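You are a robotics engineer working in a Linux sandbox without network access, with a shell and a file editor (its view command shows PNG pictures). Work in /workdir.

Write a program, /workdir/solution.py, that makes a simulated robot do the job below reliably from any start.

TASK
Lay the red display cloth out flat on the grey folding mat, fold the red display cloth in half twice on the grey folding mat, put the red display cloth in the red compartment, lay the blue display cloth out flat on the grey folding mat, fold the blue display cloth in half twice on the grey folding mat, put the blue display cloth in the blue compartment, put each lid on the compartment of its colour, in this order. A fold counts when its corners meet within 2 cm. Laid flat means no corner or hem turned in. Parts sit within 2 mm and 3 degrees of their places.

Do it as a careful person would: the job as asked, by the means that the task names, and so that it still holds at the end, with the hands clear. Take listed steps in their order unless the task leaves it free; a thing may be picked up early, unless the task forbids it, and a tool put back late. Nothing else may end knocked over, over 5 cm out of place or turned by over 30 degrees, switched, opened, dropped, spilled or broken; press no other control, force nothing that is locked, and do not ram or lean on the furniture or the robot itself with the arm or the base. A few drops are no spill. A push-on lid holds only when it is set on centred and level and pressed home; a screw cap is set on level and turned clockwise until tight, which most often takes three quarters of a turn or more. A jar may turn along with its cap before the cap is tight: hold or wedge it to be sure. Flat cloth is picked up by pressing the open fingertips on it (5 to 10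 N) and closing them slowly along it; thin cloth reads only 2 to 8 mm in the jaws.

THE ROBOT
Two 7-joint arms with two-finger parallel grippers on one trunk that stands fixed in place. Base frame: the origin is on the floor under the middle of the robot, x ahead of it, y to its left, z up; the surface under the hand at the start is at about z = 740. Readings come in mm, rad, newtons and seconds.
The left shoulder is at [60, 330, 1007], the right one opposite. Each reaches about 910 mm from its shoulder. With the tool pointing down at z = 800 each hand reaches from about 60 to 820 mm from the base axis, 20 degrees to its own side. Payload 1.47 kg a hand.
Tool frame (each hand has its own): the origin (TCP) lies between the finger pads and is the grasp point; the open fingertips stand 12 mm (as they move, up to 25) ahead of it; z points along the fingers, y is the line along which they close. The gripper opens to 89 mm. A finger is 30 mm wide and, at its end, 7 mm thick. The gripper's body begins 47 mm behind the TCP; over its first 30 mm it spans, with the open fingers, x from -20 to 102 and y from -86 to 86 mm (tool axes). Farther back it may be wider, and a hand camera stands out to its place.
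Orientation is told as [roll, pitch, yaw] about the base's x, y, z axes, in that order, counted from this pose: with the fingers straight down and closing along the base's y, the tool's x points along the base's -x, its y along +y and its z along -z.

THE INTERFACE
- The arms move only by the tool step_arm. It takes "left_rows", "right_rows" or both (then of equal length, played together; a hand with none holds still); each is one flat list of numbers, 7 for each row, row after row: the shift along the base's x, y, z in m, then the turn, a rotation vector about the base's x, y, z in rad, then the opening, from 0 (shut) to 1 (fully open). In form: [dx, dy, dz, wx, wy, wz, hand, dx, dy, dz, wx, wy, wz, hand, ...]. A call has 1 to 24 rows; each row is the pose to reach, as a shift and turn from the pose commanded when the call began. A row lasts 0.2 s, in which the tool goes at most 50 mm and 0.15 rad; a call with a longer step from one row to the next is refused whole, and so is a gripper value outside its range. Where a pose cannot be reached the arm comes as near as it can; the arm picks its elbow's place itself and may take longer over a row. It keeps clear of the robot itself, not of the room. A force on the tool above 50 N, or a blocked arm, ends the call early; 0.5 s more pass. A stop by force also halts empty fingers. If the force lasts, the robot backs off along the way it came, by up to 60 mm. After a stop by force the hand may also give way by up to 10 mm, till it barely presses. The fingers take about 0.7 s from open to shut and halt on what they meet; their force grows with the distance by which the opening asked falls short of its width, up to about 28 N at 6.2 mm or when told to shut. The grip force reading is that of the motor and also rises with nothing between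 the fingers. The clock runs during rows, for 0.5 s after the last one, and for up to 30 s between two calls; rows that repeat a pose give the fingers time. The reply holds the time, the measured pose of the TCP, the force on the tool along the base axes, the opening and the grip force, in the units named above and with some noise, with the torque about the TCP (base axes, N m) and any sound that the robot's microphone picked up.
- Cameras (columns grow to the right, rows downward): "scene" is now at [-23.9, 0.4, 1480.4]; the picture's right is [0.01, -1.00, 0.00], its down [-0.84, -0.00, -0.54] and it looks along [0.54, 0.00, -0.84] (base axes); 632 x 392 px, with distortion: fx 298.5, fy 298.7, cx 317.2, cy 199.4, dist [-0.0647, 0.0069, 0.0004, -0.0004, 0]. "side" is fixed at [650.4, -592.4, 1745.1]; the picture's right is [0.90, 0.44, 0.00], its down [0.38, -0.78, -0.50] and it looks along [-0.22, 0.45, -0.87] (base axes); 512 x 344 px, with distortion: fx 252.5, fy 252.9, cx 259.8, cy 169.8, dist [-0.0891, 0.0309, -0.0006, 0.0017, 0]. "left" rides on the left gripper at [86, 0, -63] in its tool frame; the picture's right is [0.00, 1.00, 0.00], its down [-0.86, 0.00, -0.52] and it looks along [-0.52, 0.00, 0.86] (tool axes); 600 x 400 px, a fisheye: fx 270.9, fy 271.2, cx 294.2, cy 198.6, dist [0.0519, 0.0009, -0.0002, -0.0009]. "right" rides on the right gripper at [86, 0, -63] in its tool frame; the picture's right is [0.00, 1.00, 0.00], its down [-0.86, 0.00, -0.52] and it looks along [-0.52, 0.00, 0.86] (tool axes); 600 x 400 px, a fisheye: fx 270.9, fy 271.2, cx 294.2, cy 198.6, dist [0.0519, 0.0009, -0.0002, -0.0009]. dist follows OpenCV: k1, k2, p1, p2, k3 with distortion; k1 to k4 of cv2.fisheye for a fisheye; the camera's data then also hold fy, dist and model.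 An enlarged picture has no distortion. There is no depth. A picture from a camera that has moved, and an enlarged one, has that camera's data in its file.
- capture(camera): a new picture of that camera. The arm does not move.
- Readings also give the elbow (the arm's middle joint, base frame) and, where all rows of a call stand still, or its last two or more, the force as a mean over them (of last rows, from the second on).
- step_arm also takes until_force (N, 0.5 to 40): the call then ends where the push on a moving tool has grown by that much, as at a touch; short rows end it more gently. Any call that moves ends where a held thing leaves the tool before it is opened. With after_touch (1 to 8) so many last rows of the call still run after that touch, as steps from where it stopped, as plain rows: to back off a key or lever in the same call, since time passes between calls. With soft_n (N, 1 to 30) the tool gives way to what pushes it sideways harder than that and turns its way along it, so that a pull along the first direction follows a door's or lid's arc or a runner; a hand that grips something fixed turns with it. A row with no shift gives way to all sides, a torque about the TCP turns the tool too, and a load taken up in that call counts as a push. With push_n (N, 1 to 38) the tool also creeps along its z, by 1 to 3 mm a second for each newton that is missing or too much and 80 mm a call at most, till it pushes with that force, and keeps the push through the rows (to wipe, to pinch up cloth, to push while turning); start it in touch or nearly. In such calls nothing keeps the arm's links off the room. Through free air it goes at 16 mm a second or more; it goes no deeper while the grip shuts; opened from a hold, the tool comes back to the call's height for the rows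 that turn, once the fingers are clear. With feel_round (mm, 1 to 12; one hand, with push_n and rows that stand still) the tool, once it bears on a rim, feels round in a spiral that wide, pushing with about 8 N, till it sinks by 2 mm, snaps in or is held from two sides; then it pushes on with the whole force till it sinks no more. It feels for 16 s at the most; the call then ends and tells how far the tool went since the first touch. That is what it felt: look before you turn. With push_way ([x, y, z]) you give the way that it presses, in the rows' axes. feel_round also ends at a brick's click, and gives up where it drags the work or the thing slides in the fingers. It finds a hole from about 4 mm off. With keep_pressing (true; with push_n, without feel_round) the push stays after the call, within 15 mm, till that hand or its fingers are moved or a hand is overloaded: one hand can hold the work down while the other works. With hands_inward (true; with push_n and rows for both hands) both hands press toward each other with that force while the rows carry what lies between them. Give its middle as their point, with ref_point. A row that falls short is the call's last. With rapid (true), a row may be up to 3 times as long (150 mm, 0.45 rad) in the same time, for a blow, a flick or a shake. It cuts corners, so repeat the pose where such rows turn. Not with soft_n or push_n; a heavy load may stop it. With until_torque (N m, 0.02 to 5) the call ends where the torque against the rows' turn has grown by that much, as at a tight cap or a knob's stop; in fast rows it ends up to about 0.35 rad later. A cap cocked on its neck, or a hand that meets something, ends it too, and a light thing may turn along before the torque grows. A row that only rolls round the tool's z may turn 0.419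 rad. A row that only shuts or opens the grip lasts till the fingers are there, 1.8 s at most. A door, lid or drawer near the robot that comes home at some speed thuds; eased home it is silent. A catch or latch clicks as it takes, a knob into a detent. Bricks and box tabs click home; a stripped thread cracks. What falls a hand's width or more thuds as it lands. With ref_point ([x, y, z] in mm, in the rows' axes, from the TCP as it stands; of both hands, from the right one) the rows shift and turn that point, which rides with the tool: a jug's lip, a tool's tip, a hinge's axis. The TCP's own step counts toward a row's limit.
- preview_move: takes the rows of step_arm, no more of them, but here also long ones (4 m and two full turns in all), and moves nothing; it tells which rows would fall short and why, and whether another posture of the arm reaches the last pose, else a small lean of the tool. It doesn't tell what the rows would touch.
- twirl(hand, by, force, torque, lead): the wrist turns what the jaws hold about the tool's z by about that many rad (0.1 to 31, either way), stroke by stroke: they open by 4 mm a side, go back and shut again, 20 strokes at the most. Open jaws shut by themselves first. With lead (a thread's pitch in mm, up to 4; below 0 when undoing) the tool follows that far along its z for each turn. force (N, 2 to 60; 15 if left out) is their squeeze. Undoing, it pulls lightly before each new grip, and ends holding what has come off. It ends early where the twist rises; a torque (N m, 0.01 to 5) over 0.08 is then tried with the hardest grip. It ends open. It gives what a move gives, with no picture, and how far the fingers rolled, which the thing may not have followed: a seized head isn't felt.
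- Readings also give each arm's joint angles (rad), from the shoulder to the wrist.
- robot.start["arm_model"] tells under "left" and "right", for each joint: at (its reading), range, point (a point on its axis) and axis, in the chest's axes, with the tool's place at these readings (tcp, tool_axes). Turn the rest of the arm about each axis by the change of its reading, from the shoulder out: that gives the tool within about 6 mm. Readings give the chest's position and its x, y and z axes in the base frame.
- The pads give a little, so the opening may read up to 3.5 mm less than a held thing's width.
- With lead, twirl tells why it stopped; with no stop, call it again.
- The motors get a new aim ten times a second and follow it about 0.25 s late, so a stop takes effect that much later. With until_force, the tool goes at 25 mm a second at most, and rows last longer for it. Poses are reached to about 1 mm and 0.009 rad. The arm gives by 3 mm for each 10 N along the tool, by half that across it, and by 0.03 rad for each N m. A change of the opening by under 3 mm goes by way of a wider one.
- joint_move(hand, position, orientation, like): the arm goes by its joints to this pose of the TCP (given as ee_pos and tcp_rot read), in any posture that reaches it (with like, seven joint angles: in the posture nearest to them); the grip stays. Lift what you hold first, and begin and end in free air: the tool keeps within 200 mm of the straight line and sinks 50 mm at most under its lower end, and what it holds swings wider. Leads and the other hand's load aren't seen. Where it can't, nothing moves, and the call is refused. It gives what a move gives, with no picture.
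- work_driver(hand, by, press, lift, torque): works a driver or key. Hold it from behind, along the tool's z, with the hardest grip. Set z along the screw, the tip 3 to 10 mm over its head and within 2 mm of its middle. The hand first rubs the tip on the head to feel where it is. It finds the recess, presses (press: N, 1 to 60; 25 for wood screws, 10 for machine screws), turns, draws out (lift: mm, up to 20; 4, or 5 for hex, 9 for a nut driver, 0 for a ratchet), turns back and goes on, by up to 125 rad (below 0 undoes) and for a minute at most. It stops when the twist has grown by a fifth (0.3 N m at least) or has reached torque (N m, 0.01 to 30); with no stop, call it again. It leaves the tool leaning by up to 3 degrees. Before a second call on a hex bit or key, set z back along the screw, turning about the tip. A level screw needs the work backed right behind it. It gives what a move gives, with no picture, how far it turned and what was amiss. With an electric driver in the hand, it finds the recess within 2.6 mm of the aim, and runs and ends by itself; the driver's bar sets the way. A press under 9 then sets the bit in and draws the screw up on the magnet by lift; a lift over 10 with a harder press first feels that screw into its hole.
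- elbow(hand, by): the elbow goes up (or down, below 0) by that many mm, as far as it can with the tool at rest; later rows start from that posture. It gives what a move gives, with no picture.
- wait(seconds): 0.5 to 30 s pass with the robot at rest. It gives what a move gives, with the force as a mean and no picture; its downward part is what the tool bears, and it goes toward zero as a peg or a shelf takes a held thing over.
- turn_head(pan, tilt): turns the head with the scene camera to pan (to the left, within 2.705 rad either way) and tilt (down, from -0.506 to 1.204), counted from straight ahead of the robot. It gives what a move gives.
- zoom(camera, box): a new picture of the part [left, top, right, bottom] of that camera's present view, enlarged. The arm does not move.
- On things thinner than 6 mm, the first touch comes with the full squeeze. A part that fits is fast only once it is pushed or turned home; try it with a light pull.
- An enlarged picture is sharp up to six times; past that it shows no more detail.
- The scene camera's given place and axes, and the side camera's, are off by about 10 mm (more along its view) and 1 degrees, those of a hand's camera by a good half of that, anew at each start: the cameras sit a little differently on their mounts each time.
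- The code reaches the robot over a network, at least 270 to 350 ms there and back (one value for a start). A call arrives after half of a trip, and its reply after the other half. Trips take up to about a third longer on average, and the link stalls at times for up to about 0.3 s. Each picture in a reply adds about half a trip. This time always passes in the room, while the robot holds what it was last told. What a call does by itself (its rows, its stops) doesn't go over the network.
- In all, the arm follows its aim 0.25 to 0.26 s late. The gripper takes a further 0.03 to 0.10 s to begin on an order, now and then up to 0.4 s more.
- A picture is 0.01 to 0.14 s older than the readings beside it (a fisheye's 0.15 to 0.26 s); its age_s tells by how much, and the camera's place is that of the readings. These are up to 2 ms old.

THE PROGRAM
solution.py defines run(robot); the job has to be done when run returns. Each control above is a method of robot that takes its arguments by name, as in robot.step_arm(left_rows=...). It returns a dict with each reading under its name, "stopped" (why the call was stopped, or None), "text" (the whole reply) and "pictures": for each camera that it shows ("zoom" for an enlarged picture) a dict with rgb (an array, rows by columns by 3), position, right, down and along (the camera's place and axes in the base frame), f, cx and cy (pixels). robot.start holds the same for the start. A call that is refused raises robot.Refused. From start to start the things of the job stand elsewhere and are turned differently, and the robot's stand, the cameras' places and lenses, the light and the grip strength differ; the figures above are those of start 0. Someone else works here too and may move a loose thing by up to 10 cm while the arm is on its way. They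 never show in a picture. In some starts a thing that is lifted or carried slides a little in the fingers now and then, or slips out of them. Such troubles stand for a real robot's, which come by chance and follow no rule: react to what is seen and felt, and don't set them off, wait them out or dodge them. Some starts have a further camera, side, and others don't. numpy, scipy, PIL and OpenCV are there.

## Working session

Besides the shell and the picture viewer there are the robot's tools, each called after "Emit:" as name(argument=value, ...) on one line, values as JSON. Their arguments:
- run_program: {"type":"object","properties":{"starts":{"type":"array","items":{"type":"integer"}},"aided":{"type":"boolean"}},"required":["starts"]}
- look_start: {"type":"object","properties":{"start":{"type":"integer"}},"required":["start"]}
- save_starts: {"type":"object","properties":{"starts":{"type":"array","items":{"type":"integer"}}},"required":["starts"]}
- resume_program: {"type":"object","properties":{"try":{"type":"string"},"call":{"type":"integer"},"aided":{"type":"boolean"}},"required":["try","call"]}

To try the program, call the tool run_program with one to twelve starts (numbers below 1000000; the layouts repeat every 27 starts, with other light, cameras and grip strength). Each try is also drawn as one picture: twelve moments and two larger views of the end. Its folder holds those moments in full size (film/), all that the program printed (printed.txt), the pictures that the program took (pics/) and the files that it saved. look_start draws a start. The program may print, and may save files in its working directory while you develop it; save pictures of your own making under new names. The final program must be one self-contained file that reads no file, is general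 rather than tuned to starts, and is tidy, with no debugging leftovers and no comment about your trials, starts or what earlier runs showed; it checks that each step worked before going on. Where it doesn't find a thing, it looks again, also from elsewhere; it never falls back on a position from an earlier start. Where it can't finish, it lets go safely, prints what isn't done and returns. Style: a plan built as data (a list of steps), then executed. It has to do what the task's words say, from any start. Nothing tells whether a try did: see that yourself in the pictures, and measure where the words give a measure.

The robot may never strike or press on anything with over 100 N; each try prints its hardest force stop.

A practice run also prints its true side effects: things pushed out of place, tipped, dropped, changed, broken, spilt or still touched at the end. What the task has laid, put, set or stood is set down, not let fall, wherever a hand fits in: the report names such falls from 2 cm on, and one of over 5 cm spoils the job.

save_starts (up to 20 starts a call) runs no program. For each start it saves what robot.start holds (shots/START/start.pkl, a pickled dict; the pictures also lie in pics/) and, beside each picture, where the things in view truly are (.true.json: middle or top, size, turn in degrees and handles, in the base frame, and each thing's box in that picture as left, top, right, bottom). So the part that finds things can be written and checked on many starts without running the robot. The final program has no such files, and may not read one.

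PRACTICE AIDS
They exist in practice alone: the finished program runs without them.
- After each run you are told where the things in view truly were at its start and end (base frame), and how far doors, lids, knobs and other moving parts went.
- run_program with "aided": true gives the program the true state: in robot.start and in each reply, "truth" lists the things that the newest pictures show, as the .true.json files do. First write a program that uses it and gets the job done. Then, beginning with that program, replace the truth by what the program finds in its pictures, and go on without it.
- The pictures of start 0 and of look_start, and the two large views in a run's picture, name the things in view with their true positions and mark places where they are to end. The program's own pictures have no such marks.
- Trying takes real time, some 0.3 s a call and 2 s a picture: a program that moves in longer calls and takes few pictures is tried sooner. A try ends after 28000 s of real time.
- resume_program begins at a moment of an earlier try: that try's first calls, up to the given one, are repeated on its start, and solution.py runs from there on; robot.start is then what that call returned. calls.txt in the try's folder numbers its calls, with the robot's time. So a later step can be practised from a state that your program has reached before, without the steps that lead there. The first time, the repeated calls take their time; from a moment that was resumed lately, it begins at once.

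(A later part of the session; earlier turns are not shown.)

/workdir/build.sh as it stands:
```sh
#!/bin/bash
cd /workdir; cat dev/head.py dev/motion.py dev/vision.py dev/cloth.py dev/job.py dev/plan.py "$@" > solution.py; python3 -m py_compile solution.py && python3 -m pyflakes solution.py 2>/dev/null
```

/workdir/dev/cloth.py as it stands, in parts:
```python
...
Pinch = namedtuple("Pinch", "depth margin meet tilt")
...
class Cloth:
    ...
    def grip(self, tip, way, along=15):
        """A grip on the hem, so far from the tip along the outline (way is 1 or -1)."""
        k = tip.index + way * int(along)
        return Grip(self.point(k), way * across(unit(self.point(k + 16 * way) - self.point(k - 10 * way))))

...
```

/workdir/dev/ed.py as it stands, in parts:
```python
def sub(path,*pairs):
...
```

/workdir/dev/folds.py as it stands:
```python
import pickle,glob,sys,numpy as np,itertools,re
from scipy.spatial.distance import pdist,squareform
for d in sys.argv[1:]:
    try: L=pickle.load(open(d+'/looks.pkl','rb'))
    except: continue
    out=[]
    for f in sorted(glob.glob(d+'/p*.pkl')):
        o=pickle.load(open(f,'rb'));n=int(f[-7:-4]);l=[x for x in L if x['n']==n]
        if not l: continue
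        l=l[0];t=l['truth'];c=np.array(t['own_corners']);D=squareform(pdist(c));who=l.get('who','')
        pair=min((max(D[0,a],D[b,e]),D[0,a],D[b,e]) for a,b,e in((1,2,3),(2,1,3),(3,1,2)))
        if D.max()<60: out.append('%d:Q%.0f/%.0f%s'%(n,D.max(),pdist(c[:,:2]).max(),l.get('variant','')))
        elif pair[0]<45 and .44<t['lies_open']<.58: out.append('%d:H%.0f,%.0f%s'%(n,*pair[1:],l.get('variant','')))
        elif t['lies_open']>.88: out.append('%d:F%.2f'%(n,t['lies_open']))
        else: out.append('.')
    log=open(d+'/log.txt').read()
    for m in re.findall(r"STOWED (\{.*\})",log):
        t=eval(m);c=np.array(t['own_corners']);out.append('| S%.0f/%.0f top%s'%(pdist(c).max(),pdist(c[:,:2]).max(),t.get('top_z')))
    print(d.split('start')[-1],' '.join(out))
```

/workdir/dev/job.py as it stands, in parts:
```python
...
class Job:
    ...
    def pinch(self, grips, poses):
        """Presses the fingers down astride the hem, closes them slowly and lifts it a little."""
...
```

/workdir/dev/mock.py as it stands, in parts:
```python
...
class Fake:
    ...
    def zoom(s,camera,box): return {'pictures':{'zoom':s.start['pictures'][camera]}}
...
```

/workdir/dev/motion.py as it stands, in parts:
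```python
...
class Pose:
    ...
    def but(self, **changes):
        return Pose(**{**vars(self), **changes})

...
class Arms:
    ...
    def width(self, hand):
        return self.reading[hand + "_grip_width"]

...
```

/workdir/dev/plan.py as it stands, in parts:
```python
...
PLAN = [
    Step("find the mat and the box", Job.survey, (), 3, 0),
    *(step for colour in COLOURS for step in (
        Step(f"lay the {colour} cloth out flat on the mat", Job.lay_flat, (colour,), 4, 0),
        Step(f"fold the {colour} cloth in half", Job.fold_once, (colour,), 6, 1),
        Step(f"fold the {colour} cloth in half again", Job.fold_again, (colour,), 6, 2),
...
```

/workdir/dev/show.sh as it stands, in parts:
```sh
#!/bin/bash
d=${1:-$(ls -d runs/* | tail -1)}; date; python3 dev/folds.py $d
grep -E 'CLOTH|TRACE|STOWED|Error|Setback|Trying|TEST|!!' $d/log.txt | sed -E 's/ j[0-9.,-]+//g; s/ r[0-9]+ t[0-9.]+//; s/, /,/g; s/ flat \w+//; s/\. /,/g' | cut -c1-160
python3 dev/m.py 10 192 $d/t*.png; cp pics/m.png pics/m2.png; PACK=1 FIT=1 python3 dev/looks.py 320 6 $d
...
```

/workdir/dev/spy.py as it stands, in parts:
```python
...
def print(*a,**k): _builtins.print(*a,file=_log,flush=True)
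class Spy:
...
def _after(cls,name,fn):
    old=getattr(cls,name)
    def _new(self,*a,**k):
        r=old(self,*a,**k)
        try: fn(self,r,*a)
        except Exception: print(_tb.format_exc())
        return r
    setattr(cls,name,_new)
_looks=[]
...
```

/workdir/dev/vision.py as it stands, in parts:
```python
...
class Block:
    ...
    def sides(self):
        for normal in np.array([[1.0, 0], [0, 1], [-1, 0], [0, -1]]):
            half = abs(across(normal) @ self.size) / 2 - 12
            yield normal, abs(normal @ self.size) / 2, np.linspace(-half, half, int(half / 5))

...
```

View /workdir/pics/m.png

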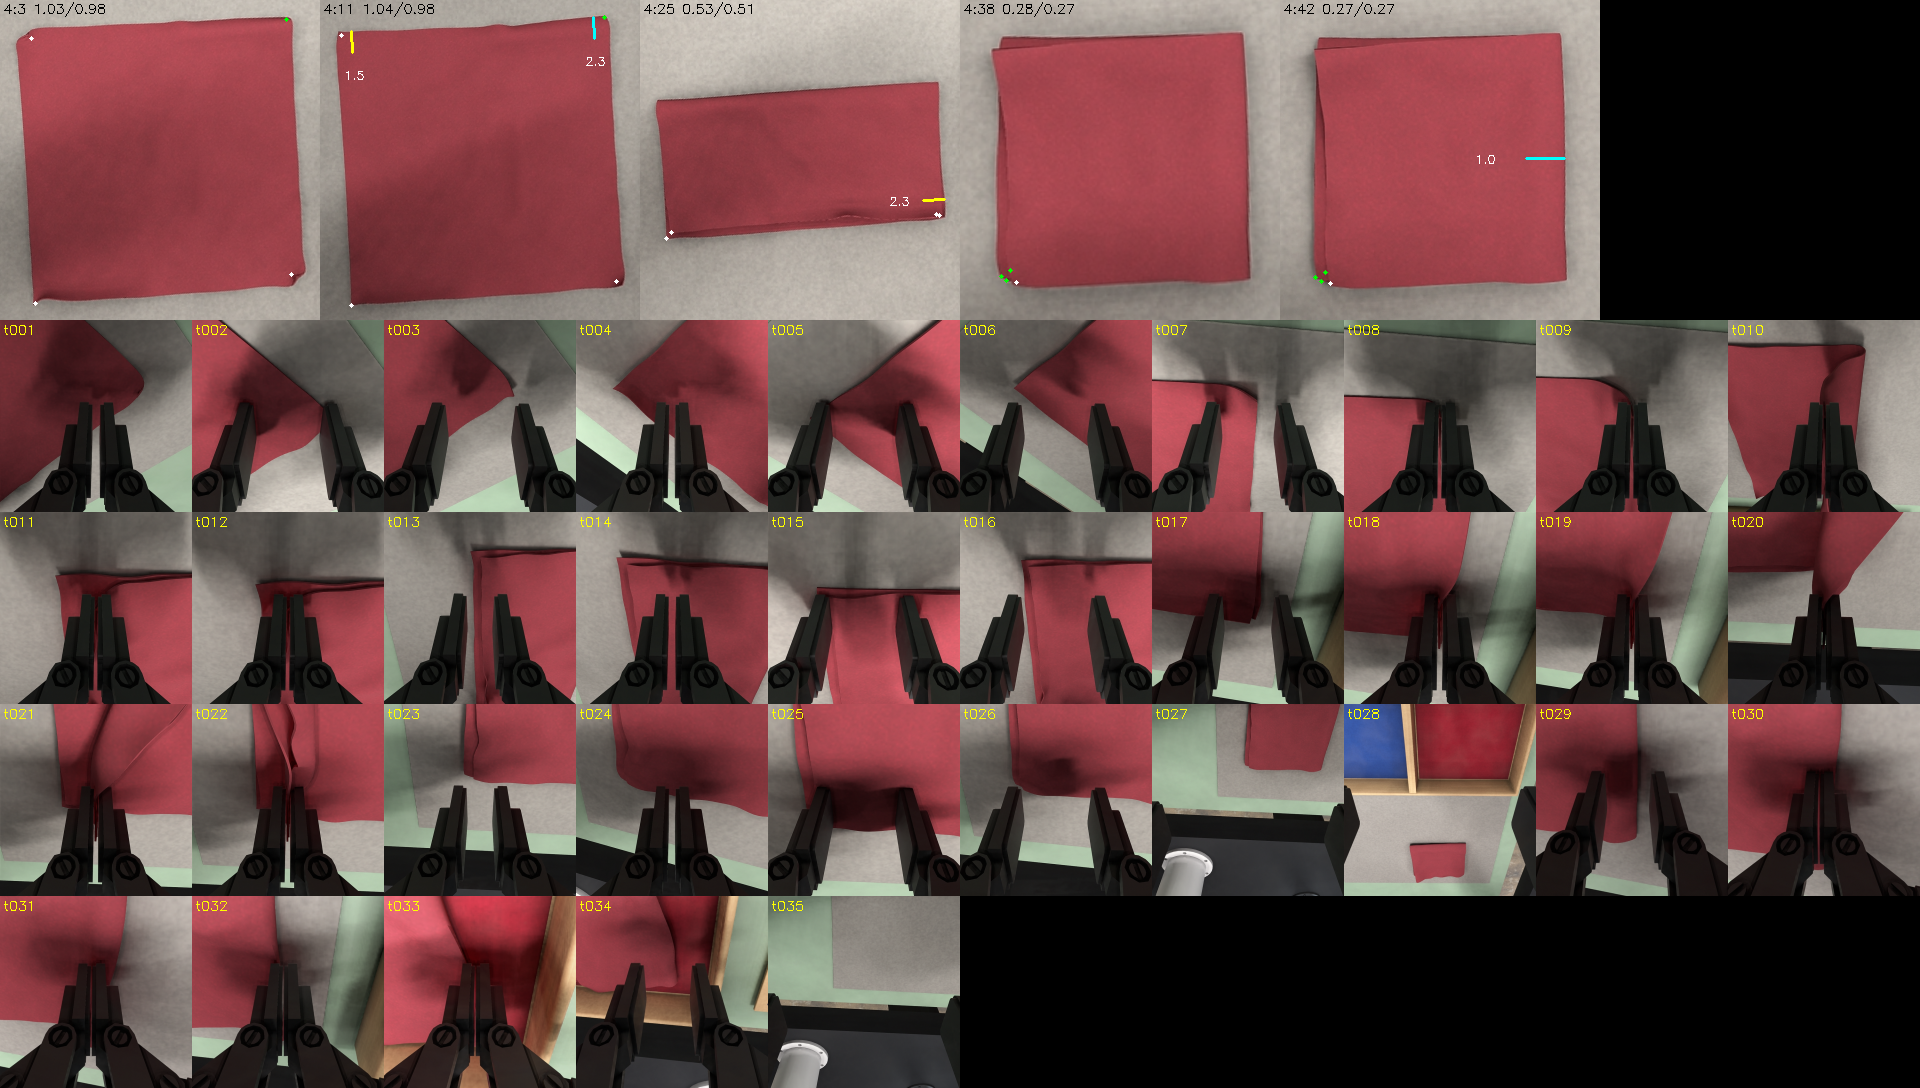

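```bash
cd /workdir/dev; python3 - <<'E'
from ed import sub
sub('cloth',('Pinch = namedtuple','Grip = namedtuple'),'''Pinch = namedtuple("Pinch", "depth margin meet tilt last_tilt")
TOP_LAYER, TWO_LAYERS = Pinch(24, 8, 0.0, 0.045, 0.045), Pinch(24, 8, 0.6, 0.1, 0.11)
FOUR_LAYERS = Pinch(32, 16, 1.0, 0.075, 0.2)
''','0.43 < self.spread < 0.57 and (np.abs(self.sides() - [123, 251, 123, 251]) < 16)','0.46 < self.spread < 0.58 and (np.abs(self.sides() - [128, 258, 128, 258]) < 14)',
'0.2 < self.spread < 0.31 and (np.abs(self.sides() - 124) < 18)','0.22 < self.spread < 0.31 and (np.abs(self.sides() - 130) < 16)')
sub('job','depth, margin, _, tilt = grip.pinch','depth, margin, _, tilt, _ = grip.pinch',
'''.but(opening=3.3)
               for hand''','''
               .but(opening=3.3, lean=grips[hand].inward * grips[hand].pinch.last_tilt) for hand''',
'        for shift in (3, 6, -3):\n','        for shift in (3, 6, -3) if max(g.pinch.margin for g in grips.values()) < 15 or stopped else ():\n')
E
cd ..; cat > dev/exp5.py <<'E'
_run=run
VARS={'A':Pinch(32,16,1.,.08,.08),'B':Pinch(32,16,1.,.075,.2),'C':Pinch(20,16,.85,.11,.17)}
def run(robot):
    r=Spy(robot,1150);count=[r.id]
    def pick(self,*a):
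        global FOUR_LAYERS
        count[0]+=1;v=list(VARS)[count[0]%len(VARS)];FOUR_LAYERS=VARS[v];_looks[-1]['variant']=v;print('   VARIANT',v)
    _after(Job,'fold_again',pick)
    def peek(self,res,grips,poses):
        for h,g in grips.items():
            if g.pinch.margin>15: r.zoom(camera=h,box=[144,100,444,400]);print('   PINCHED',self.arms.width(h))
    _after(Job,'pinch',peek)
    def dragged(self,res):
        r.zoom(camera='right',box=[144,100,444,400]);print('   DRAGGED',r.truth.get(_looks[-1]['colour']+' display cloth'))
    _after(Job,'box_stands',dragged)
    _after(Job,'stow',lambda self,res,c:print('   STOWED',r.truth.get(c+' display cloth')))
    PLAN[:]=[s._replace(action=getattr(Job,s.action.__name__)) for s in PLAN[:-2]]
    try: _run(r)
    except BaseException: print(_tb.format_exc())
E
python3 - <<'E'
s=open('dev/folds.py').read()
s=s.replace('''    for m in re.findall(r"STOWED (\\{.*\\})",log):
        t=eval(m);c=np.array(t['own_corners']);out.append('| S%.0f/%.0f top%s'%(pdist(c).max(),pdist(c[:,:2]).max(),t.get('top_z')))''','''    for k,m in re.findall(r"(STOWED|DRAGGED|PINCHED) (.*)",log):
        t=eval(m)
        if k[0]=='P': out.append('| w%s'%t);continue
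        c=np.array(t['own_corners']);out.append('%s%.0f/%.0f'%(k[0],pdist(c).max(),pdist(c[:,:2]).max())+(' top%d'%t.get('top_z') if k[0]=='S' else ''))''')
open('dev/folds.py','w').write(s)
E
python3 dev/mock.py | cut -c1-100 | grep -v '^ '; ./build.sh dev/spy.py dev/exp5.py; cat dev/peeks.sh dev/m.py dev/looks.py
```

```text
(440, 86) ok 666
(490, -64) ok 747
(640, 86) ok 673
(640, 36) ok 672
(590, -64) ok 750
(440, -114) ok 740
(540, -14) ok 749
#!/bin/bash
# peeks.sh rundir cols size : the pictures taken outside the job's own steps
python3 dev/m.py $2 $3 $(grep -E '^#[0-9]+ (peek\S*)? zoom' $1/log.txt | sed -E 's/^#([0-9]+) .*/\1/' | xargs printf "$1/p%03d.png\n")
import sys,cv2,numpy as np
# usage: m.py cols size files...
cols=int(sys.argv[1]);sz=int(sys.argv[2]);ims=[]
for f in sys.argv[3:]:
    im=cv2.imread(f);s=sz/max(im.shape[:2]);im=cv2.resize(im,None,fx=s,fy=s,interpolation=cv2.INTER_AREA if s<1 else cv2.INTER_CUBIC)
    cv2.putText(im,f.split('/')[-1][:-4],(3,14),0,.45,(0,255,255),1);ims.append(im)
H=max(i.shape[0] for i in ims);W=max(i.shape[1] for i in ims)
rows=(len(ims)+cols-1)//cols;o=np.zeros((rows*H,cols*W,3),np.uint8)
for k,i in enumerate(ims):o[k//cols*H:k//cols*H+i.shape[0],k%cols*W:k%cols*W+i.shape[1]]=i
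cv2.imwrite('/workdir/pics/m.png',o)
import pickle,json,glob,time,sys,os
exec(''.join(open(f'/workdir/dev/{n}.py').read() for n in('head','motion','vision','cloth')))
# looks.py size cols rundirs...   (run:lo-hi limits the call numbers)
sz,cols=int(sys.argv[1]),int(sys.argv[2]);ims=[]
def load(f):
    o=pickle.load(open(f,'rb'));p=o['pic'];p['rgb']=np.ascontiguousarray(cv2.imread(f[:-3]+'png')[:,:,::-1]);return o,View(p,o['mount'],o['gains'])
for d in sys.argv[3:]:
    d,_,rng=d.partition(':');lo,hi=map(int,rng.split('-')) if rng else (0,9999)
    if not os.path.exists(d+'/looks.pkl'): continue
    for L in pickle.load(open(d+'/looks.pkl','rb')):
        if not lo<=L['n']<=hi: continue
        o,v=load(d+'/p%03d.pkl'%L['n']);c=(L['outline'].min(0)+L['outline'].max(0))/2;H=max(85,np.ptp(L['outline'],axis=0).max()/2+15) if os.environ.get('FIT') else 185;g=2*H/sz
        k=(np.arange(sz)-sz/2)*g;xy=np.stack([np.tile((c[0]-k)[:,None],(1,sz)),np.tile(c[1]-k,(sz,1))],-1)
        im=cv2.remap(cv2.GaussianBlur(v.picture['rgb'],(0,0),max(.3,g*.4))[:,:,::-1].copy(),v.pixels(lifted(xy,743)).astype(np.float32),None,1)
        P=lambda q:(int(round((c[1]-q[1])/g+sz/2)),int(round((c[0]-q[0])/g+sz/2)))
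        for q in L['truth'].get('own_corners',[]): cv2.circle(im,P(q),2,(0,255,0) if q[2]<747 else (255,255,255),-1)
        for h,(q,n,*_) in L['grips'].items():
            cv2.line(im,P(q),P(q+20*n),(0,255,255) if h=='left' else (255,255,0),2)
            if 'widths' in L and h in L['widths']: cv2.putText(im,'%.1f'%L['widths'][h],tuple(np.clip(np.add(P(q+42*n),(-10,4)),(0,24),sz-24).tolist()),0,.4,(255,255,255),1)
        cv2.putText(im,'%s:%d %.2f/%s %s'%(d.split('start')[-1],L['n'],Cloth(L['outline']).spread,L['truth'].get('lies_open',''),L.get('variant','')),(3,13),0,.45,(0,0,0),1)
        ims.append(im)
    if not os.environ.get('PACK'): ims+=[ims[0]*0]*(-len(ims)%cols)
ims+=[ims[0]*0]*(-len(ims)%cols)
cv2.imwrite('/workdir/pics/m.png',np.vstack([np.hstack(ims[i:i+cols]) for i in range(0,len(ims),cols)]))
```

Emit:
run_program(starts=[0,1,2,3,7,8,14,18], aided=true)

```text
start 0: the program ran to its end; ended at 585 s after 224 calls; force stops 0; side effects: none; picture: runs/018_start0/film.png
truly, at the start (base frame, mm): red display cloth middle [363.0, 347.0, 761.0], its own corners [[402.0, 351.0, 743.0], [421.0, 288.0, 744.0], [406.0, 251.0, 743.0], [281.0, 377.0, 742.0]], 24% lying open; grey folding mat top [440.0, 86.0, 742.0], turned -90.0 degrees; red compartment top [337.0, -197.0, 746.0], turned -90.0 degrees; blue display cloth middle [593.0, 396.0, 760.0], its own corners [[571.0, 419.0, 741.0], [584.0, 476.0, 759.0], [686.0, 464.0, 745.0], [531.0, 369.0, 760.0]], 22% lying open; blue compartment top [513.0, -197.0, 746.0], turned -90.0 degrees; red box lid middle [592.0, -411.0, 756.0], turned 166.0 degrees; blue box lid middle [346.0, -426.0, 756.0], turned -175.0 degrees; cloth box middle [425.0, -197.0, 762.0], turned -90.0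 degrees
truly, at the end (base frame, mm): red display cloth middle [335.0, -183.0, 752.0], its own corners [[269.0, -143.0, 750.0], [292.0, -116.0, 774.0], [285.0, -116.0, 767.0], [280.0, -116.0, 760.0]], 28% lying open; grey folding mat top [440.0, 86.0, 742.0], turned -90.0 degrees; red compartment top [337.0, -197.0, 746.0], turned -90.0 degrees; blue display cloth middle [512.0, -178.0, 751.0], its own corners [[449.0, -123.0, 747.0], [447.0, -130.0, 759.0], [464.0, -120.0, 777.0], [450.0, -123.0, 749.0]], 26% lying open; blue compartment top [513.0, -197.0, 746.0], turned -90.0 degrees; red box lid middle [592.0, -411.0, 756.0], turned 166.0 degrees; blue box lid middle [346.0, -426.0, 756.0], turned -175.0 degrees; cloth box middle [425.0, -197.0, 762.0], turned -90.0 degrees

start 1: the program ran to its end; ended at 588 s after 184 calls; force stops 0; side effects: display cloth blue is still touched; picture: runs/018_start1/film.png
truly, at the start (base frame, mm): red display cloth middle [380.0, 241.0, 761.0], its own corners [[408.0, 240.0, 741.0], [431.0, 178.0, 755.0], [381.0, 147.0, 741.0], [429.0, 313.0, 741.0]], 20% lying open; grey folding mat top [490.0, -64.0, 742.0], turned -90.0 degrees; red compartment top [387.0, -347.0, 746.0], turned -90.0 degrees; blue display cloth middle [625.0, 241.0, 758.0], its own corners [[593.0, 259.0, 743.0], [595.0, 328.0, 754.0], [597.0, 331.0, 743.0], [695.0, 175.0, 742.0]], 27% lying open; blue compartment top [563.0, -347.0, 746.0], turned -90.0 degrees; red box lid middle [632.0, -575.0, 756.0], turned 83.0 degrees; blue box lid middle [403.0, -572.0, 756.0], turned -116.0 degrees; cloth box middle [475.0, -347.0, 762.0], turned -90.0 degrees
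truly, at the end (base frame, mm): red display cloth middle [385.0, -344.0, 751.0], its own corners [[324.0, -281.0, 764.0], [331.0, -325.0, 777.0], [322.0, -285.0, 749.0], [329.0, -283.0, 761.0]], 25% lying open; grey folding mat top [490.0, -64.0, 742.0], turned -90.0 degrees; red compartment top [387.0, -347.0, 746.0], turned -90.0 degrees; blue display cloth middle [539.0, -56.0, 744.0], its own corners [[648.0, -177.0, 743.0], [639.0, 66.0, 761.0], [409.0, 66.0, 746.0], [417.0, -184.0, 751.0]], 92% lying open; blue compartment top [563.0, -347.0, 746.0], turned -90.0 degrees; red box lid middle [632.0, -575.0, 756.0], turned 83.0 degrees; blue box lid middle [403.0, -572.0, 756.0], turned -116.0 degrees; cloth box middle [475.0, -347.0, 762.0], turned -90.0 degrees

start 2: the program ran to its end; ended at 642 s after 213 calls; force stops 0; side effects: display cloth red is still touched; picture: runs/018_start2/film.png
truly, at the start (base frame, mm): red display cloth middle [585.0, 423.0, 760.0], its own corners [[606.0, 408.0, 741.0], [622.0, 351.0, 760.0], [584.0, 317.0, 741.0], [546.0, 505.0, 741.0]], 21% lying open; grey folding mat top [640.0, 86.0, 742.0], turned -90.0 degrees; red compartment top [537.0, -197.0, 746.0], turned -90.0 degrees; blue display cloth middle [784.0, 397.0, 758.0], its own corners [[757.0, 434.0, 742.0], [774.0, 485.0, 758.0], [900.0, 467.0, 741.0], [766.0, 307.0, 742.0]], 31% lying open; blue compartment top [713.0, -197.0, 746.0], turned -90.0 degrees; red box lid middle [824.0, -422.0, 756.0], turned -76.0 degrees; blue box lid middle [568.0, -455.0, 756.0], turned -102.0 degrees; cloth box middle [625.0, -197.0, 762.0], turned -90.0 degrees
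truly, at the end (base frame, mm): red display cloth middle [517.0, 95.0, 748.0], its own corners [[450.0, -22.0, 752.0], [457.0, 178.0, 743.0], [456.0, 173.0, 744.0], [467.0, 178.0, 750.0]], 36% lying open; grey folding mat top [640.0, 86.0, 742.0], turned -90.0 degrees; red compartment top [537.0, -197.0, 746.0], turned -90.0 degrees; blue display cloth middle [784.0, 397.0, 758.0], its own corners [[757.0, 434.0, 742.0], [774.0, 485.0, 758.0], [900.0, 467.0, 741.0], [766.0, 307.0, 742.0]], 31% lying open; blue compartment top [713.0, -197.0, 746.0], turned -90.0 degrees; red box lid middle [824.0, -422.0, 756.0], turned -76.0 degrees; blue box lid middle [568.0, -455.0, 756.0], turned -102.0 degrees; cloth box middle [625.0, -197.0, 762.0], turned -90.0 degrees

start 3: the program ran to its end; ended at 661 s after 217 calls; force stops 0; side effects: display cloth red is still touched; picture: runs/018_start3/film.png
truly, at the start (base frame, mm): red display cloth middle [576.0, 318.0, 758.0], its own corners [[615.0, 292.0, 742.0], [563.0, 242.0, 741.0], [526.0, 226.0, 741.0], [557.0, 434.0, 742.0]], 32% lying open; grey folding mat top [640.0, 36.0, 742.0], turned -90.0 degrees; red compartment top [537.0, -247.0, 746.0], turned -90.0 degrees; blue display cloth middle [762.0, 299.0, 765.0], its own corners [[738.0, 319.0, 741.0], [751.0, 379.0, 761.0], [799.0, 397.0, 741.0], [715.0, 245.0, 796.0]], 17% lying open; blue compartment top [713.0, -247.0, 746.0], turned -90.0 degrees; red box lid middle [779.0, -524.0, 756.0], turned -88.0 degrees; blue box lid middle [535.0, -494.0, 756.0], turned -101.0 degrees; cloth box middle [625.0, -247.0, 762.0], turned -90.0 degrees
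truly, at the end (base frame, mm): red display cloth middle [598.0, 76.0, 748.0], its own corners [[563.0, 114.0, 746.0], [639.0, 237.0, 744.0], [488.0, 135.0, 743.0], [598.0, -92.0, 743.0]], 59% lying open; grey folding mat top [640.0, 36.0, 742.0], turned -90.0 degrees; red compartment top [537.0, -247.0, 746.0], turned -90.0 degrees; blue display cloth middle [762.0, 299.0, 765.0], its own corners [[738.0, 319.0, 741.0], [751.0, 379.0, 761.0], [799.0, 397.0, 741.0], [716.0, 245.0, 795.0]], 17% lying open; blue compartment top [713.0, -247.0, 746.0], turned -90.0 degrees; red box lid middle [779.0, -524.0, 756.0], turned -88.0 degrees; blue box lid middle [535.0, -494.0, 756.0], turned -101.0 degrees; cloth box middle [625.0, -247.0, 762.0], turned -90.0 degrees

start 7: the program ran to its end; ended at 681 s after 239 calls; force stops 0; side effects: display cloth blue is still touched; picture: runs/018_start7/film.png
truly, at the start (base frame, mm): red display cloth middle [454.0, 285.0, 757.0], its own corners [[509.0, 307.0, 748.0], [535.0, 261.0, 749.0], [439.0, 168.0, 742.0], [398.0, 334.0, 750.0]], 28% lying open; grey folding mat top [590.0, -14.0, 742.0], turned -90.0 degrees; red compartment top [487.0, -297.0, 746.0], turned -90.0 degrees; blue display cloth middle [695.0, 297.0, 760.0], its own corners [[644.0, 315.0, 743.0], [667.0, 377.0, 751.0], [770.0, 373.0, 742.0], [736.0, 212.0, 741.0]], 28% lying open; blue compartment top [663.0, -297.0, 746.0], turned -90.0 degrees; red box lid middle [759.0, -505.0, 756.0], turned -95.0 degrees; blue box lid middle [522.0, -520.0, 756.0], turned -79.0 degrees
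truly, at the end (base frame, mm): red display cloth middle [477.0, -277.0, 752.0], its own corners [[416.0, -221.0, 764.0], [413.0, -216.0, 747.0], [406.0, -252.0, 768.0], [422.0, -219.0, 767.0]], 27% lying open; grey folding mat top [590.0, -14.0, 742.0], turned -90.0 degrees; red compartment top [487.0, -297.0, 746.0], turned -90.0 degrees; blue display cloth middle [695.0, 297.0, 760.0], its own corners [[644.0, 315.0, 743.0], [666.0, 377.0, 748.0], [770.0, 373.0, 742.0], [737.0, 211.0, 741.0]], 28% lying open; blue compartment top [663.0, -297.0, 746.0], turned -90.0 degrees; red box lid middle [759.0, -505.0, 756.0], turned -95.0 degrees; blue box lid middle [522.0, -520.0, 756.0], turned -79.0 degrees; cloth box middle [575.0, -297.0, 762.0], turned -90.0 degrees

start 8: the program ran to its end; ended at 666 s after 217 calls; force stops 0; side effects: none; picture: runs/018_start8/film.png
truly, at the start (base frame, mm): red display cloth middle [420.0, 334.0, 761.0], its own corners [[449.0, 319.0, 741.0], [434.0, 247.0, 756.0], [401.0, 236.0, 741.0], [439.0, 408.0, 762.0]], 19% lying open; grey folding mat top [540.0, -14.0, 742.0], turned -90.0 degrees; red compartment top [437.0, -297.0, 746.0], turned -90.0 degrees; blue display cloth middle [668.0, 295.0, 758.0], its own corners [[646.0, 317.0, 741.0], [655.0, 373.0, 747.0], [772.0, 362.0, 741.0], [613.0, 233.0, 745.0]], 24% lying open; blue compartment top [613.0, -297.0, 746.0], turned -90.0 degrees; red box lid middle [806.0, -534.0, 756.0], turned -162.0 degrees; blue box lid middle [564.0, -531.0, 756.0], turned 160.0 degrees; cloth box middle [525.0, -297.0, 762.0], turned -90.0 degrees
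truly, at the end (base frame, mm): red display cloth middle [484.0, -10.0, 744.0], its own corners [[612.0, -137.0, 743.0], [598.0, 105.0, 763.0], [359.0, 119.0, 752.0], [359.0, -139.0, 749.0]], 99% lying open; grey folding mat top [540.0, -14.0, 742.0], turned -90.0 degrees; red compartment top [437.0, -297.0, 746.0], turned -90.0 degrees; blue display cloth middle [668.0, 295.0, 758.0], its own corners [[646.0, 317.0, 741.0], [655.0, 373.0, 747.0], [772.0, 362.0, 741.0], [613.0, 233.0, 745.0]], 24% lying open; blue compartment top [613.0, -297.0, 746.0], turned -90.0 degrees; red box lid middle [806.0, -534.0, 756.0], turned -162.0 degrees; blue box lid middle [564.0, -531.0, 756.0], turned 160.0 degrees

start 14: the program ran to its end; ended at 588 s after 198 calls; force stops 0; side effects: display cloth blue is still touched; picture: runs/018_start14/film.png
truly, at the start (base frame, mm): red display cloth middle [364.0, 158.0, 758.0], its own corners [[410.0, 174.0, 743.0], [441.0, 124.0, 753.0], [321.0, 41.0, 744.0], [348.0, 232.0, 761.0]], 27% lying open; grey folding mat top [440.0, -114.0, 742.0], turned -90.0 degrees; red compartment top [337.0, -397.0, 746.0], turned -90.0 degrees; blue display cloth middle [606.0, 197.0, 759.0], its own corners [[587.0, 214.0, 742.0], [613.0, 260.0, 742.0], [709.0, 243.0, 743.0], [636.0, 126.0, 741.0]], 22% lying open; blue compartment top [513.0, -397.0, 746.0], turned -90.0 degrees; red box lid middle [589.0, -642.0, 756.0], turned -169.0 degrees; blue box lid middle [351.0, -633.0, 756.0], turned -167.0 degrees; cloth box middle [425.0, -397.0, 762.0], turned -90.0 degrees
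truly, at the end (base frame, mm): red display cloth middle [338.0, -387.0, 751.0], its own corners [[283.0, -321.0, 751.0], [284.0, -318.0, 759.0], [264.0, -342.0, 755.0], [284.0, -321.0, 750.0]], 28% lying open; grey folding mat top [440.0, -114.0, 742.0], turned -90.0 degrees; red compartment top [337.0, -397.0, 746.0], turned -90.0 degrees; blue display cloth middle [403.0, 150.0, 1004.0], its own corners [[331.0, 152.0, 1026.0], [400.0, 185.0, 872.0], [457.0, 151.0, 875.0], [352.0, 129.0, 1045.0]], 14% lying open; blue compartment top [513.0, -397.0, 746.0], turned -90.0 degrees; red box lid middle [589.0, -642.0, 756.0], turned -169.0 degrees; blue box lid middle [351.0, -633.0, 756.0], turned -167.0 degrees; cloth box middle [425.0, -397.0, 762.0], turned -90.0 degrees

start 18: the program ran to its end; ended at 651 s after 216 calls; force stops 0; side effects: display cloth red is still touched; picture: runs/018_start18/film.png
truly, at the start (base frame, mm): red display cloth middle [462.0, 351.0, 759.0], its own corners [[506.0, 355.0, 741.0], [528.0, 284.0, 757.0], [473.0, 246.0, 745.0], [397.0, 425.0, 741.0]], 26% lying open; grey folding mat top [540.0, 86.0, 742.0], turned -90.0 degrees; red compartment top [437.0, -197.0, 746.0], turned -90.0 degrees; blue display cloth middle [688.0, 412.0, 762.0], its own corners [[668.0, 452.0, 743.0], [703.0, 501.0, 751.0], [792.0, 429.0, 746.0], [609.0, 372.0, 741.0]], 24% lying open; blue compartment top [613.0, -197.0, 746.0], turned -90.0 degrees; red box lid middle [737.0, -422.0, 756.0], turned 176.0 degrees; blue box lid middle [501.0, -450.0, 756.0], turned 88.0 degrees; cloth box middle [525.0, -197.0, 762.0], turned -90.0 degrees
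truly, at the end (base frame, mm): red display cloth middle [503.0, 74.0, 744.0], its own corners [[378.0, 206.0, 749.0], [611.0, 189.0, 745.0], [608.0, -53.0, 743.0], [376.0, -48.0, 749.0]], 94% lying open; grey folding mat top [540.0, 86.0, 742.0], turned -90.0 degrees; red compartment top [437.0, -197.0, 746.0], turned -90.0 degrees; blue display cloth middle [688.0, 412.0, 762.0], its own corners [[668.0, 452.0, 743.0], [703.0, 501.0, 751.0], [792.0, 429.0, 746.0], [609.0, 372.0, 741.0]], 24% lying open; blue compartment top [613.0, -197.0, 746.0], turned -90.0 degrees; red box lid middle [737.0, -422.0, 756.0], turned 176.0 degrees; blue box lid middle [501.0, -450.0, 756.0], turned 88.0 degrees; cloth box middle [525.0, -197.0, 762.0], turned -90.0 degrees
```

```bash
cd /workdir; python3 dev/folds.py runs/018*; grep -E 'Could|Trying|Error|Watchdog$' runs/018*/log.txt | sed 's/runs.018_//; s/.log.txt//' | sort | uniq -c | cut -c1-150
```

```text
0 . . . 59:F0.93 . 81:F0.97 90:F0.98 104:H9,4 117:Q16/16B 121:Q16/16 . . . 165:F0.99 174:F0.99 189:H5,5 195:H4,5 208:Q24/24C 212:Q24/24 | w2.0 D42/42 S43/35 top777 | w2.4 D32/32 S34/20 top777
1 . . . . . 79:F0.94 88:F0.95 102:H4,17 116:Q10/7C 120:Q10/7 . . . 166:F0.95 175:F0.96 182:F0.97 | w3.8 D11/6 S50/45 top777
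14 . . . 58:F0.97 68:F0.97 82:H16,6 . . . . . 138:F0.94 148:F0.96 162:H7,7 175:Q16/16A 179:Q16/16 . | w9.7 D26/26 S31/31 top766
18 . . . 59:F0.97 68:F0.99 77:F0.98 87:F0.98 96:F0.98 105:F0.99 119:H5,3 . . . . 165:F0.96 176:F0.97 185:F0.96 193:F0.98 205:F0.96 213:F0.99
2 . . . . . . 92:F0.95 100:F0.95 107:F0.96 114:F0.95 121:F0.94 126:F0.94 135:F0.93 144:F0.96 152:F0.97 161:F0.97 170:F0.94 179:F0.96 193:H15,9 . .
3 . . . . . 76:F0.90 85:F0.95 93:F0.98 102:F0.97 112:F0.96 122:F0.97 130:F0.97 140:F0.96 . 159:F0.95 167:F0.96 174:F0.99 188:H21,11 . . .
7 . . . 61:F0.97 70:F0.97 79:F0.99 88:F0.98 97:F0.96 106:F0.97 116:F0.98 128:F0.95 138:F0.95 147:F0.95 156:F0.97 164:F0.98 173:F0.99 182:F0.98 192:F0.98 206:H14,10 219:Q17/17C 223:Q17/17 . | w2.0 D44/43 S42/37 top781
8 . . . . . . . . . . . 139:F0.97 149:F0.98 160:F0.89 169:F0.89 180:F0.91 189:F0.94 201:F0.98 210:F0.98
      1 start0:Trying again: a move ended early: stopped in row 2 (left hand): the held thing left the tool; the commanded pose is now the measured on
      1 start14:<run_path>.Watchdog
      1 start14:Could not fold the red cloth in half again: the corners of the red cloth do not meet.
      1 start18:<run_path>.Watchdog
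      1 start18:Could not fold the red cloth in half again: the corners of the red cloth do not meet.
      1 start18:Trying again: the cloth is not in the fingers.
      1 start1:<run_path>.Watchdog
      1 start1:Trying again: a move ended early: stopped in row 2 (right hand): the held thing left the tool; the commanded pose is now the measured o
      1 start2:<run_path>.Watchdog
      1 start2:Could not fold the red cloth in half again: the corners of the red cloth do not meet.
      1 start2:Could not fold the red cloth in half: the corners of the red cloth do not meet.
      5 start2:Trying again: the cloth is not in the fingers.
      1 start3:<run_path>.Watchdog
      1 start3:Could not fold the red cloth in half again: the corners of the red cloth do not meet.
      1 start3:Trying again: a move ended early: stopped in row 2 (left hand): the held thing left the tool; the commanded pose is now the measured on
      2 start3:Trying again: a move ended early: stopped in row 2 (right hand): the held thing left the tool; the commanded pose is now the measured o
      3 start3:Trying again: the cloth is not in the fingers.
      1 start7:<run_path>.Watchdog
      1 start7:Trying again: the cloth is not in the fingers.
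      1 start8:<run_path>.Watchdog
      1 start8:Could not lay the red cloth out flat on the mat: the red cloth does not come flat.
      1 start8:Trying again: a move ended early: stopped in row 2 (left hand): the held thing left the tool; the commanded pose is now the measured on
      2 start8:Trying again: the cloth is not in the fingers.
```

```bash
cd /workdir; R=runs/018_start; PACK=1 FIT=1 python3 dev/looks.py 240 8 ${R}0:104-117 ${R}0:195-208 ${R}1:102-116 ${R}14:162-175 ${R}7:206-219 ${R}14:82-96 ${R}18:119-140 ${R}2:193-208 ${R}3:188-208; grep -A16 -E '^#82 ' ${R}14/log.txt | sed -E 's/ j[0-9.,-]+//g; s/ r[0-9]+ t[0-9.]+//; s/, /,/g' | cut -c1-170; grep -A12 -E '^#119 ' ${R}18/log.txt | sed -E 's/ j[0-9.,-]+//g; s/ r[0-9]+ t[0-9.]+//; s/, /,/g' | cut -c1-170
```

```text
#82 look_down<see_cloth zoom['right'] r394 t
   CLOTH red spread 0.52 sides [128. 262. 128. 257.] cut [2. 2. 3. 4.] TRUE 0.51 757.0 [[364,30,743],[386,-224,743],[389,-219,745],[370,27,757]]
Done: fold the red cloth in half.
#83 pinch<fold_over  | L n14 [402.9,199.2,965.8] F[0,0,0] w88.9 g0 | R n14 [404.3,-218.3,785.8] F[0,1,0] w31.8 g0
#84 pinch<fold_over  | R n15 [406.9,-213.4,768.6] F[-2,-2,13] w4.6 g4
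#85 pinch<fold_over  | R n2 [403.8,-207.6,786.7] F[0,0,1] w2.2 g26
#86 fold_over<bring_right_side_left  | R n5 [391.7,-92.2,849.6] F[1,1,-1] w2.2 g26
#87 fold_over<bring_right_side_left capture['right'] r456 t
   CORNER [490.  27.] [489.  49.] TRUE [[363,27,743],[391,-224,744],[379,-93,836],[368,24,757]]
#88 fold_over<bring_right_side_left  | R n6 [380.2,13.6,784.6] F[0,0,0] w2.2 g26
#89 fold_over<bring_right_side_left  | R n2 [381.7,18.4,780.8] F[0,0,0] w2.2 g26
#90 release<fold_over  | R n6 [382.1,30.2,821.8] F[-1,0,1] w15.5 g0
#91 stroke<fold_over  | R n3 [385.3,-15.3,804.7] F[0,1,0] w4.7 g0
#92 stroke<fold_over  | R n22 [381.1,9.4,769.8] F[0,-1,3] w40.1 g1
#93 stroke<fold_over  | R n2 [380.9,8.7,807.2] F[0,0,0] w39.5 g0
#94 look_down<see_cloth  | L n8 [439.2,308.6,965.3] F[0,0,0] w88.9 g0 | R n8 [373.4,-93.3,1067.5] F[-1,0,1] w88.8 g0
#95 look_down<see_cloth zoom['right'] r487 t
#119 look_down<see_cloth zoom['left'] r568 t
   CLOTH red spread 0.52 sides [129. 259. 128. 258.] cut [2. 2. 2. 2.] TRUE 0.51 757.0 [[376,210,750],[382,-38,750],[383,-41,749],[377,215,749]]
Done: fold the red cloth in half.
#120 pinch<fold_over  | L n13 [399.6,-35.5,784.5] F[0,0,1] w32.1 g0 | R n13 [400.5,-433.5,963.2] F[0,0,0] w88.9 g0
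#121 pinch<fold_over  | L n15 [399.4,-38.2,768.7] F[1,-2,7] w2.1 g4
#122 pinch<fold_over  | L n2 [397.8,-28.8,785.5] F[0,-1,1] w1.7 g3
#123 fold_over<bring_right_side_left  | L n5 [396.2,82.8,847.5] F[0,0,0] w1.7 g4
#124 fold_over<bring_right_side_left capture['left'] r623 t
   CORNER [502. 198.] [500. 216.] TRUE [[372,202,750],[383,83,833],[384,-43,750],[373,207,749]]
#125 fold_over<bring_right_side_left  | L n6 [388.3,188.3,784.7] F[0,1,0] w1.7 g3
#126 fold_over<bring_right_side_left  | L n2 [391.2,192.2,780.8] F[0,0,0] w1.7 g3
#127 release<fold_over  | L n6 [391.0,202.8,821.0] F[0,-1,0] w16.0 g0
#128 stroke<fold_over  | L n3 [391.5,158.1,805.3] F[0,-1,0] w4.4 g0
```

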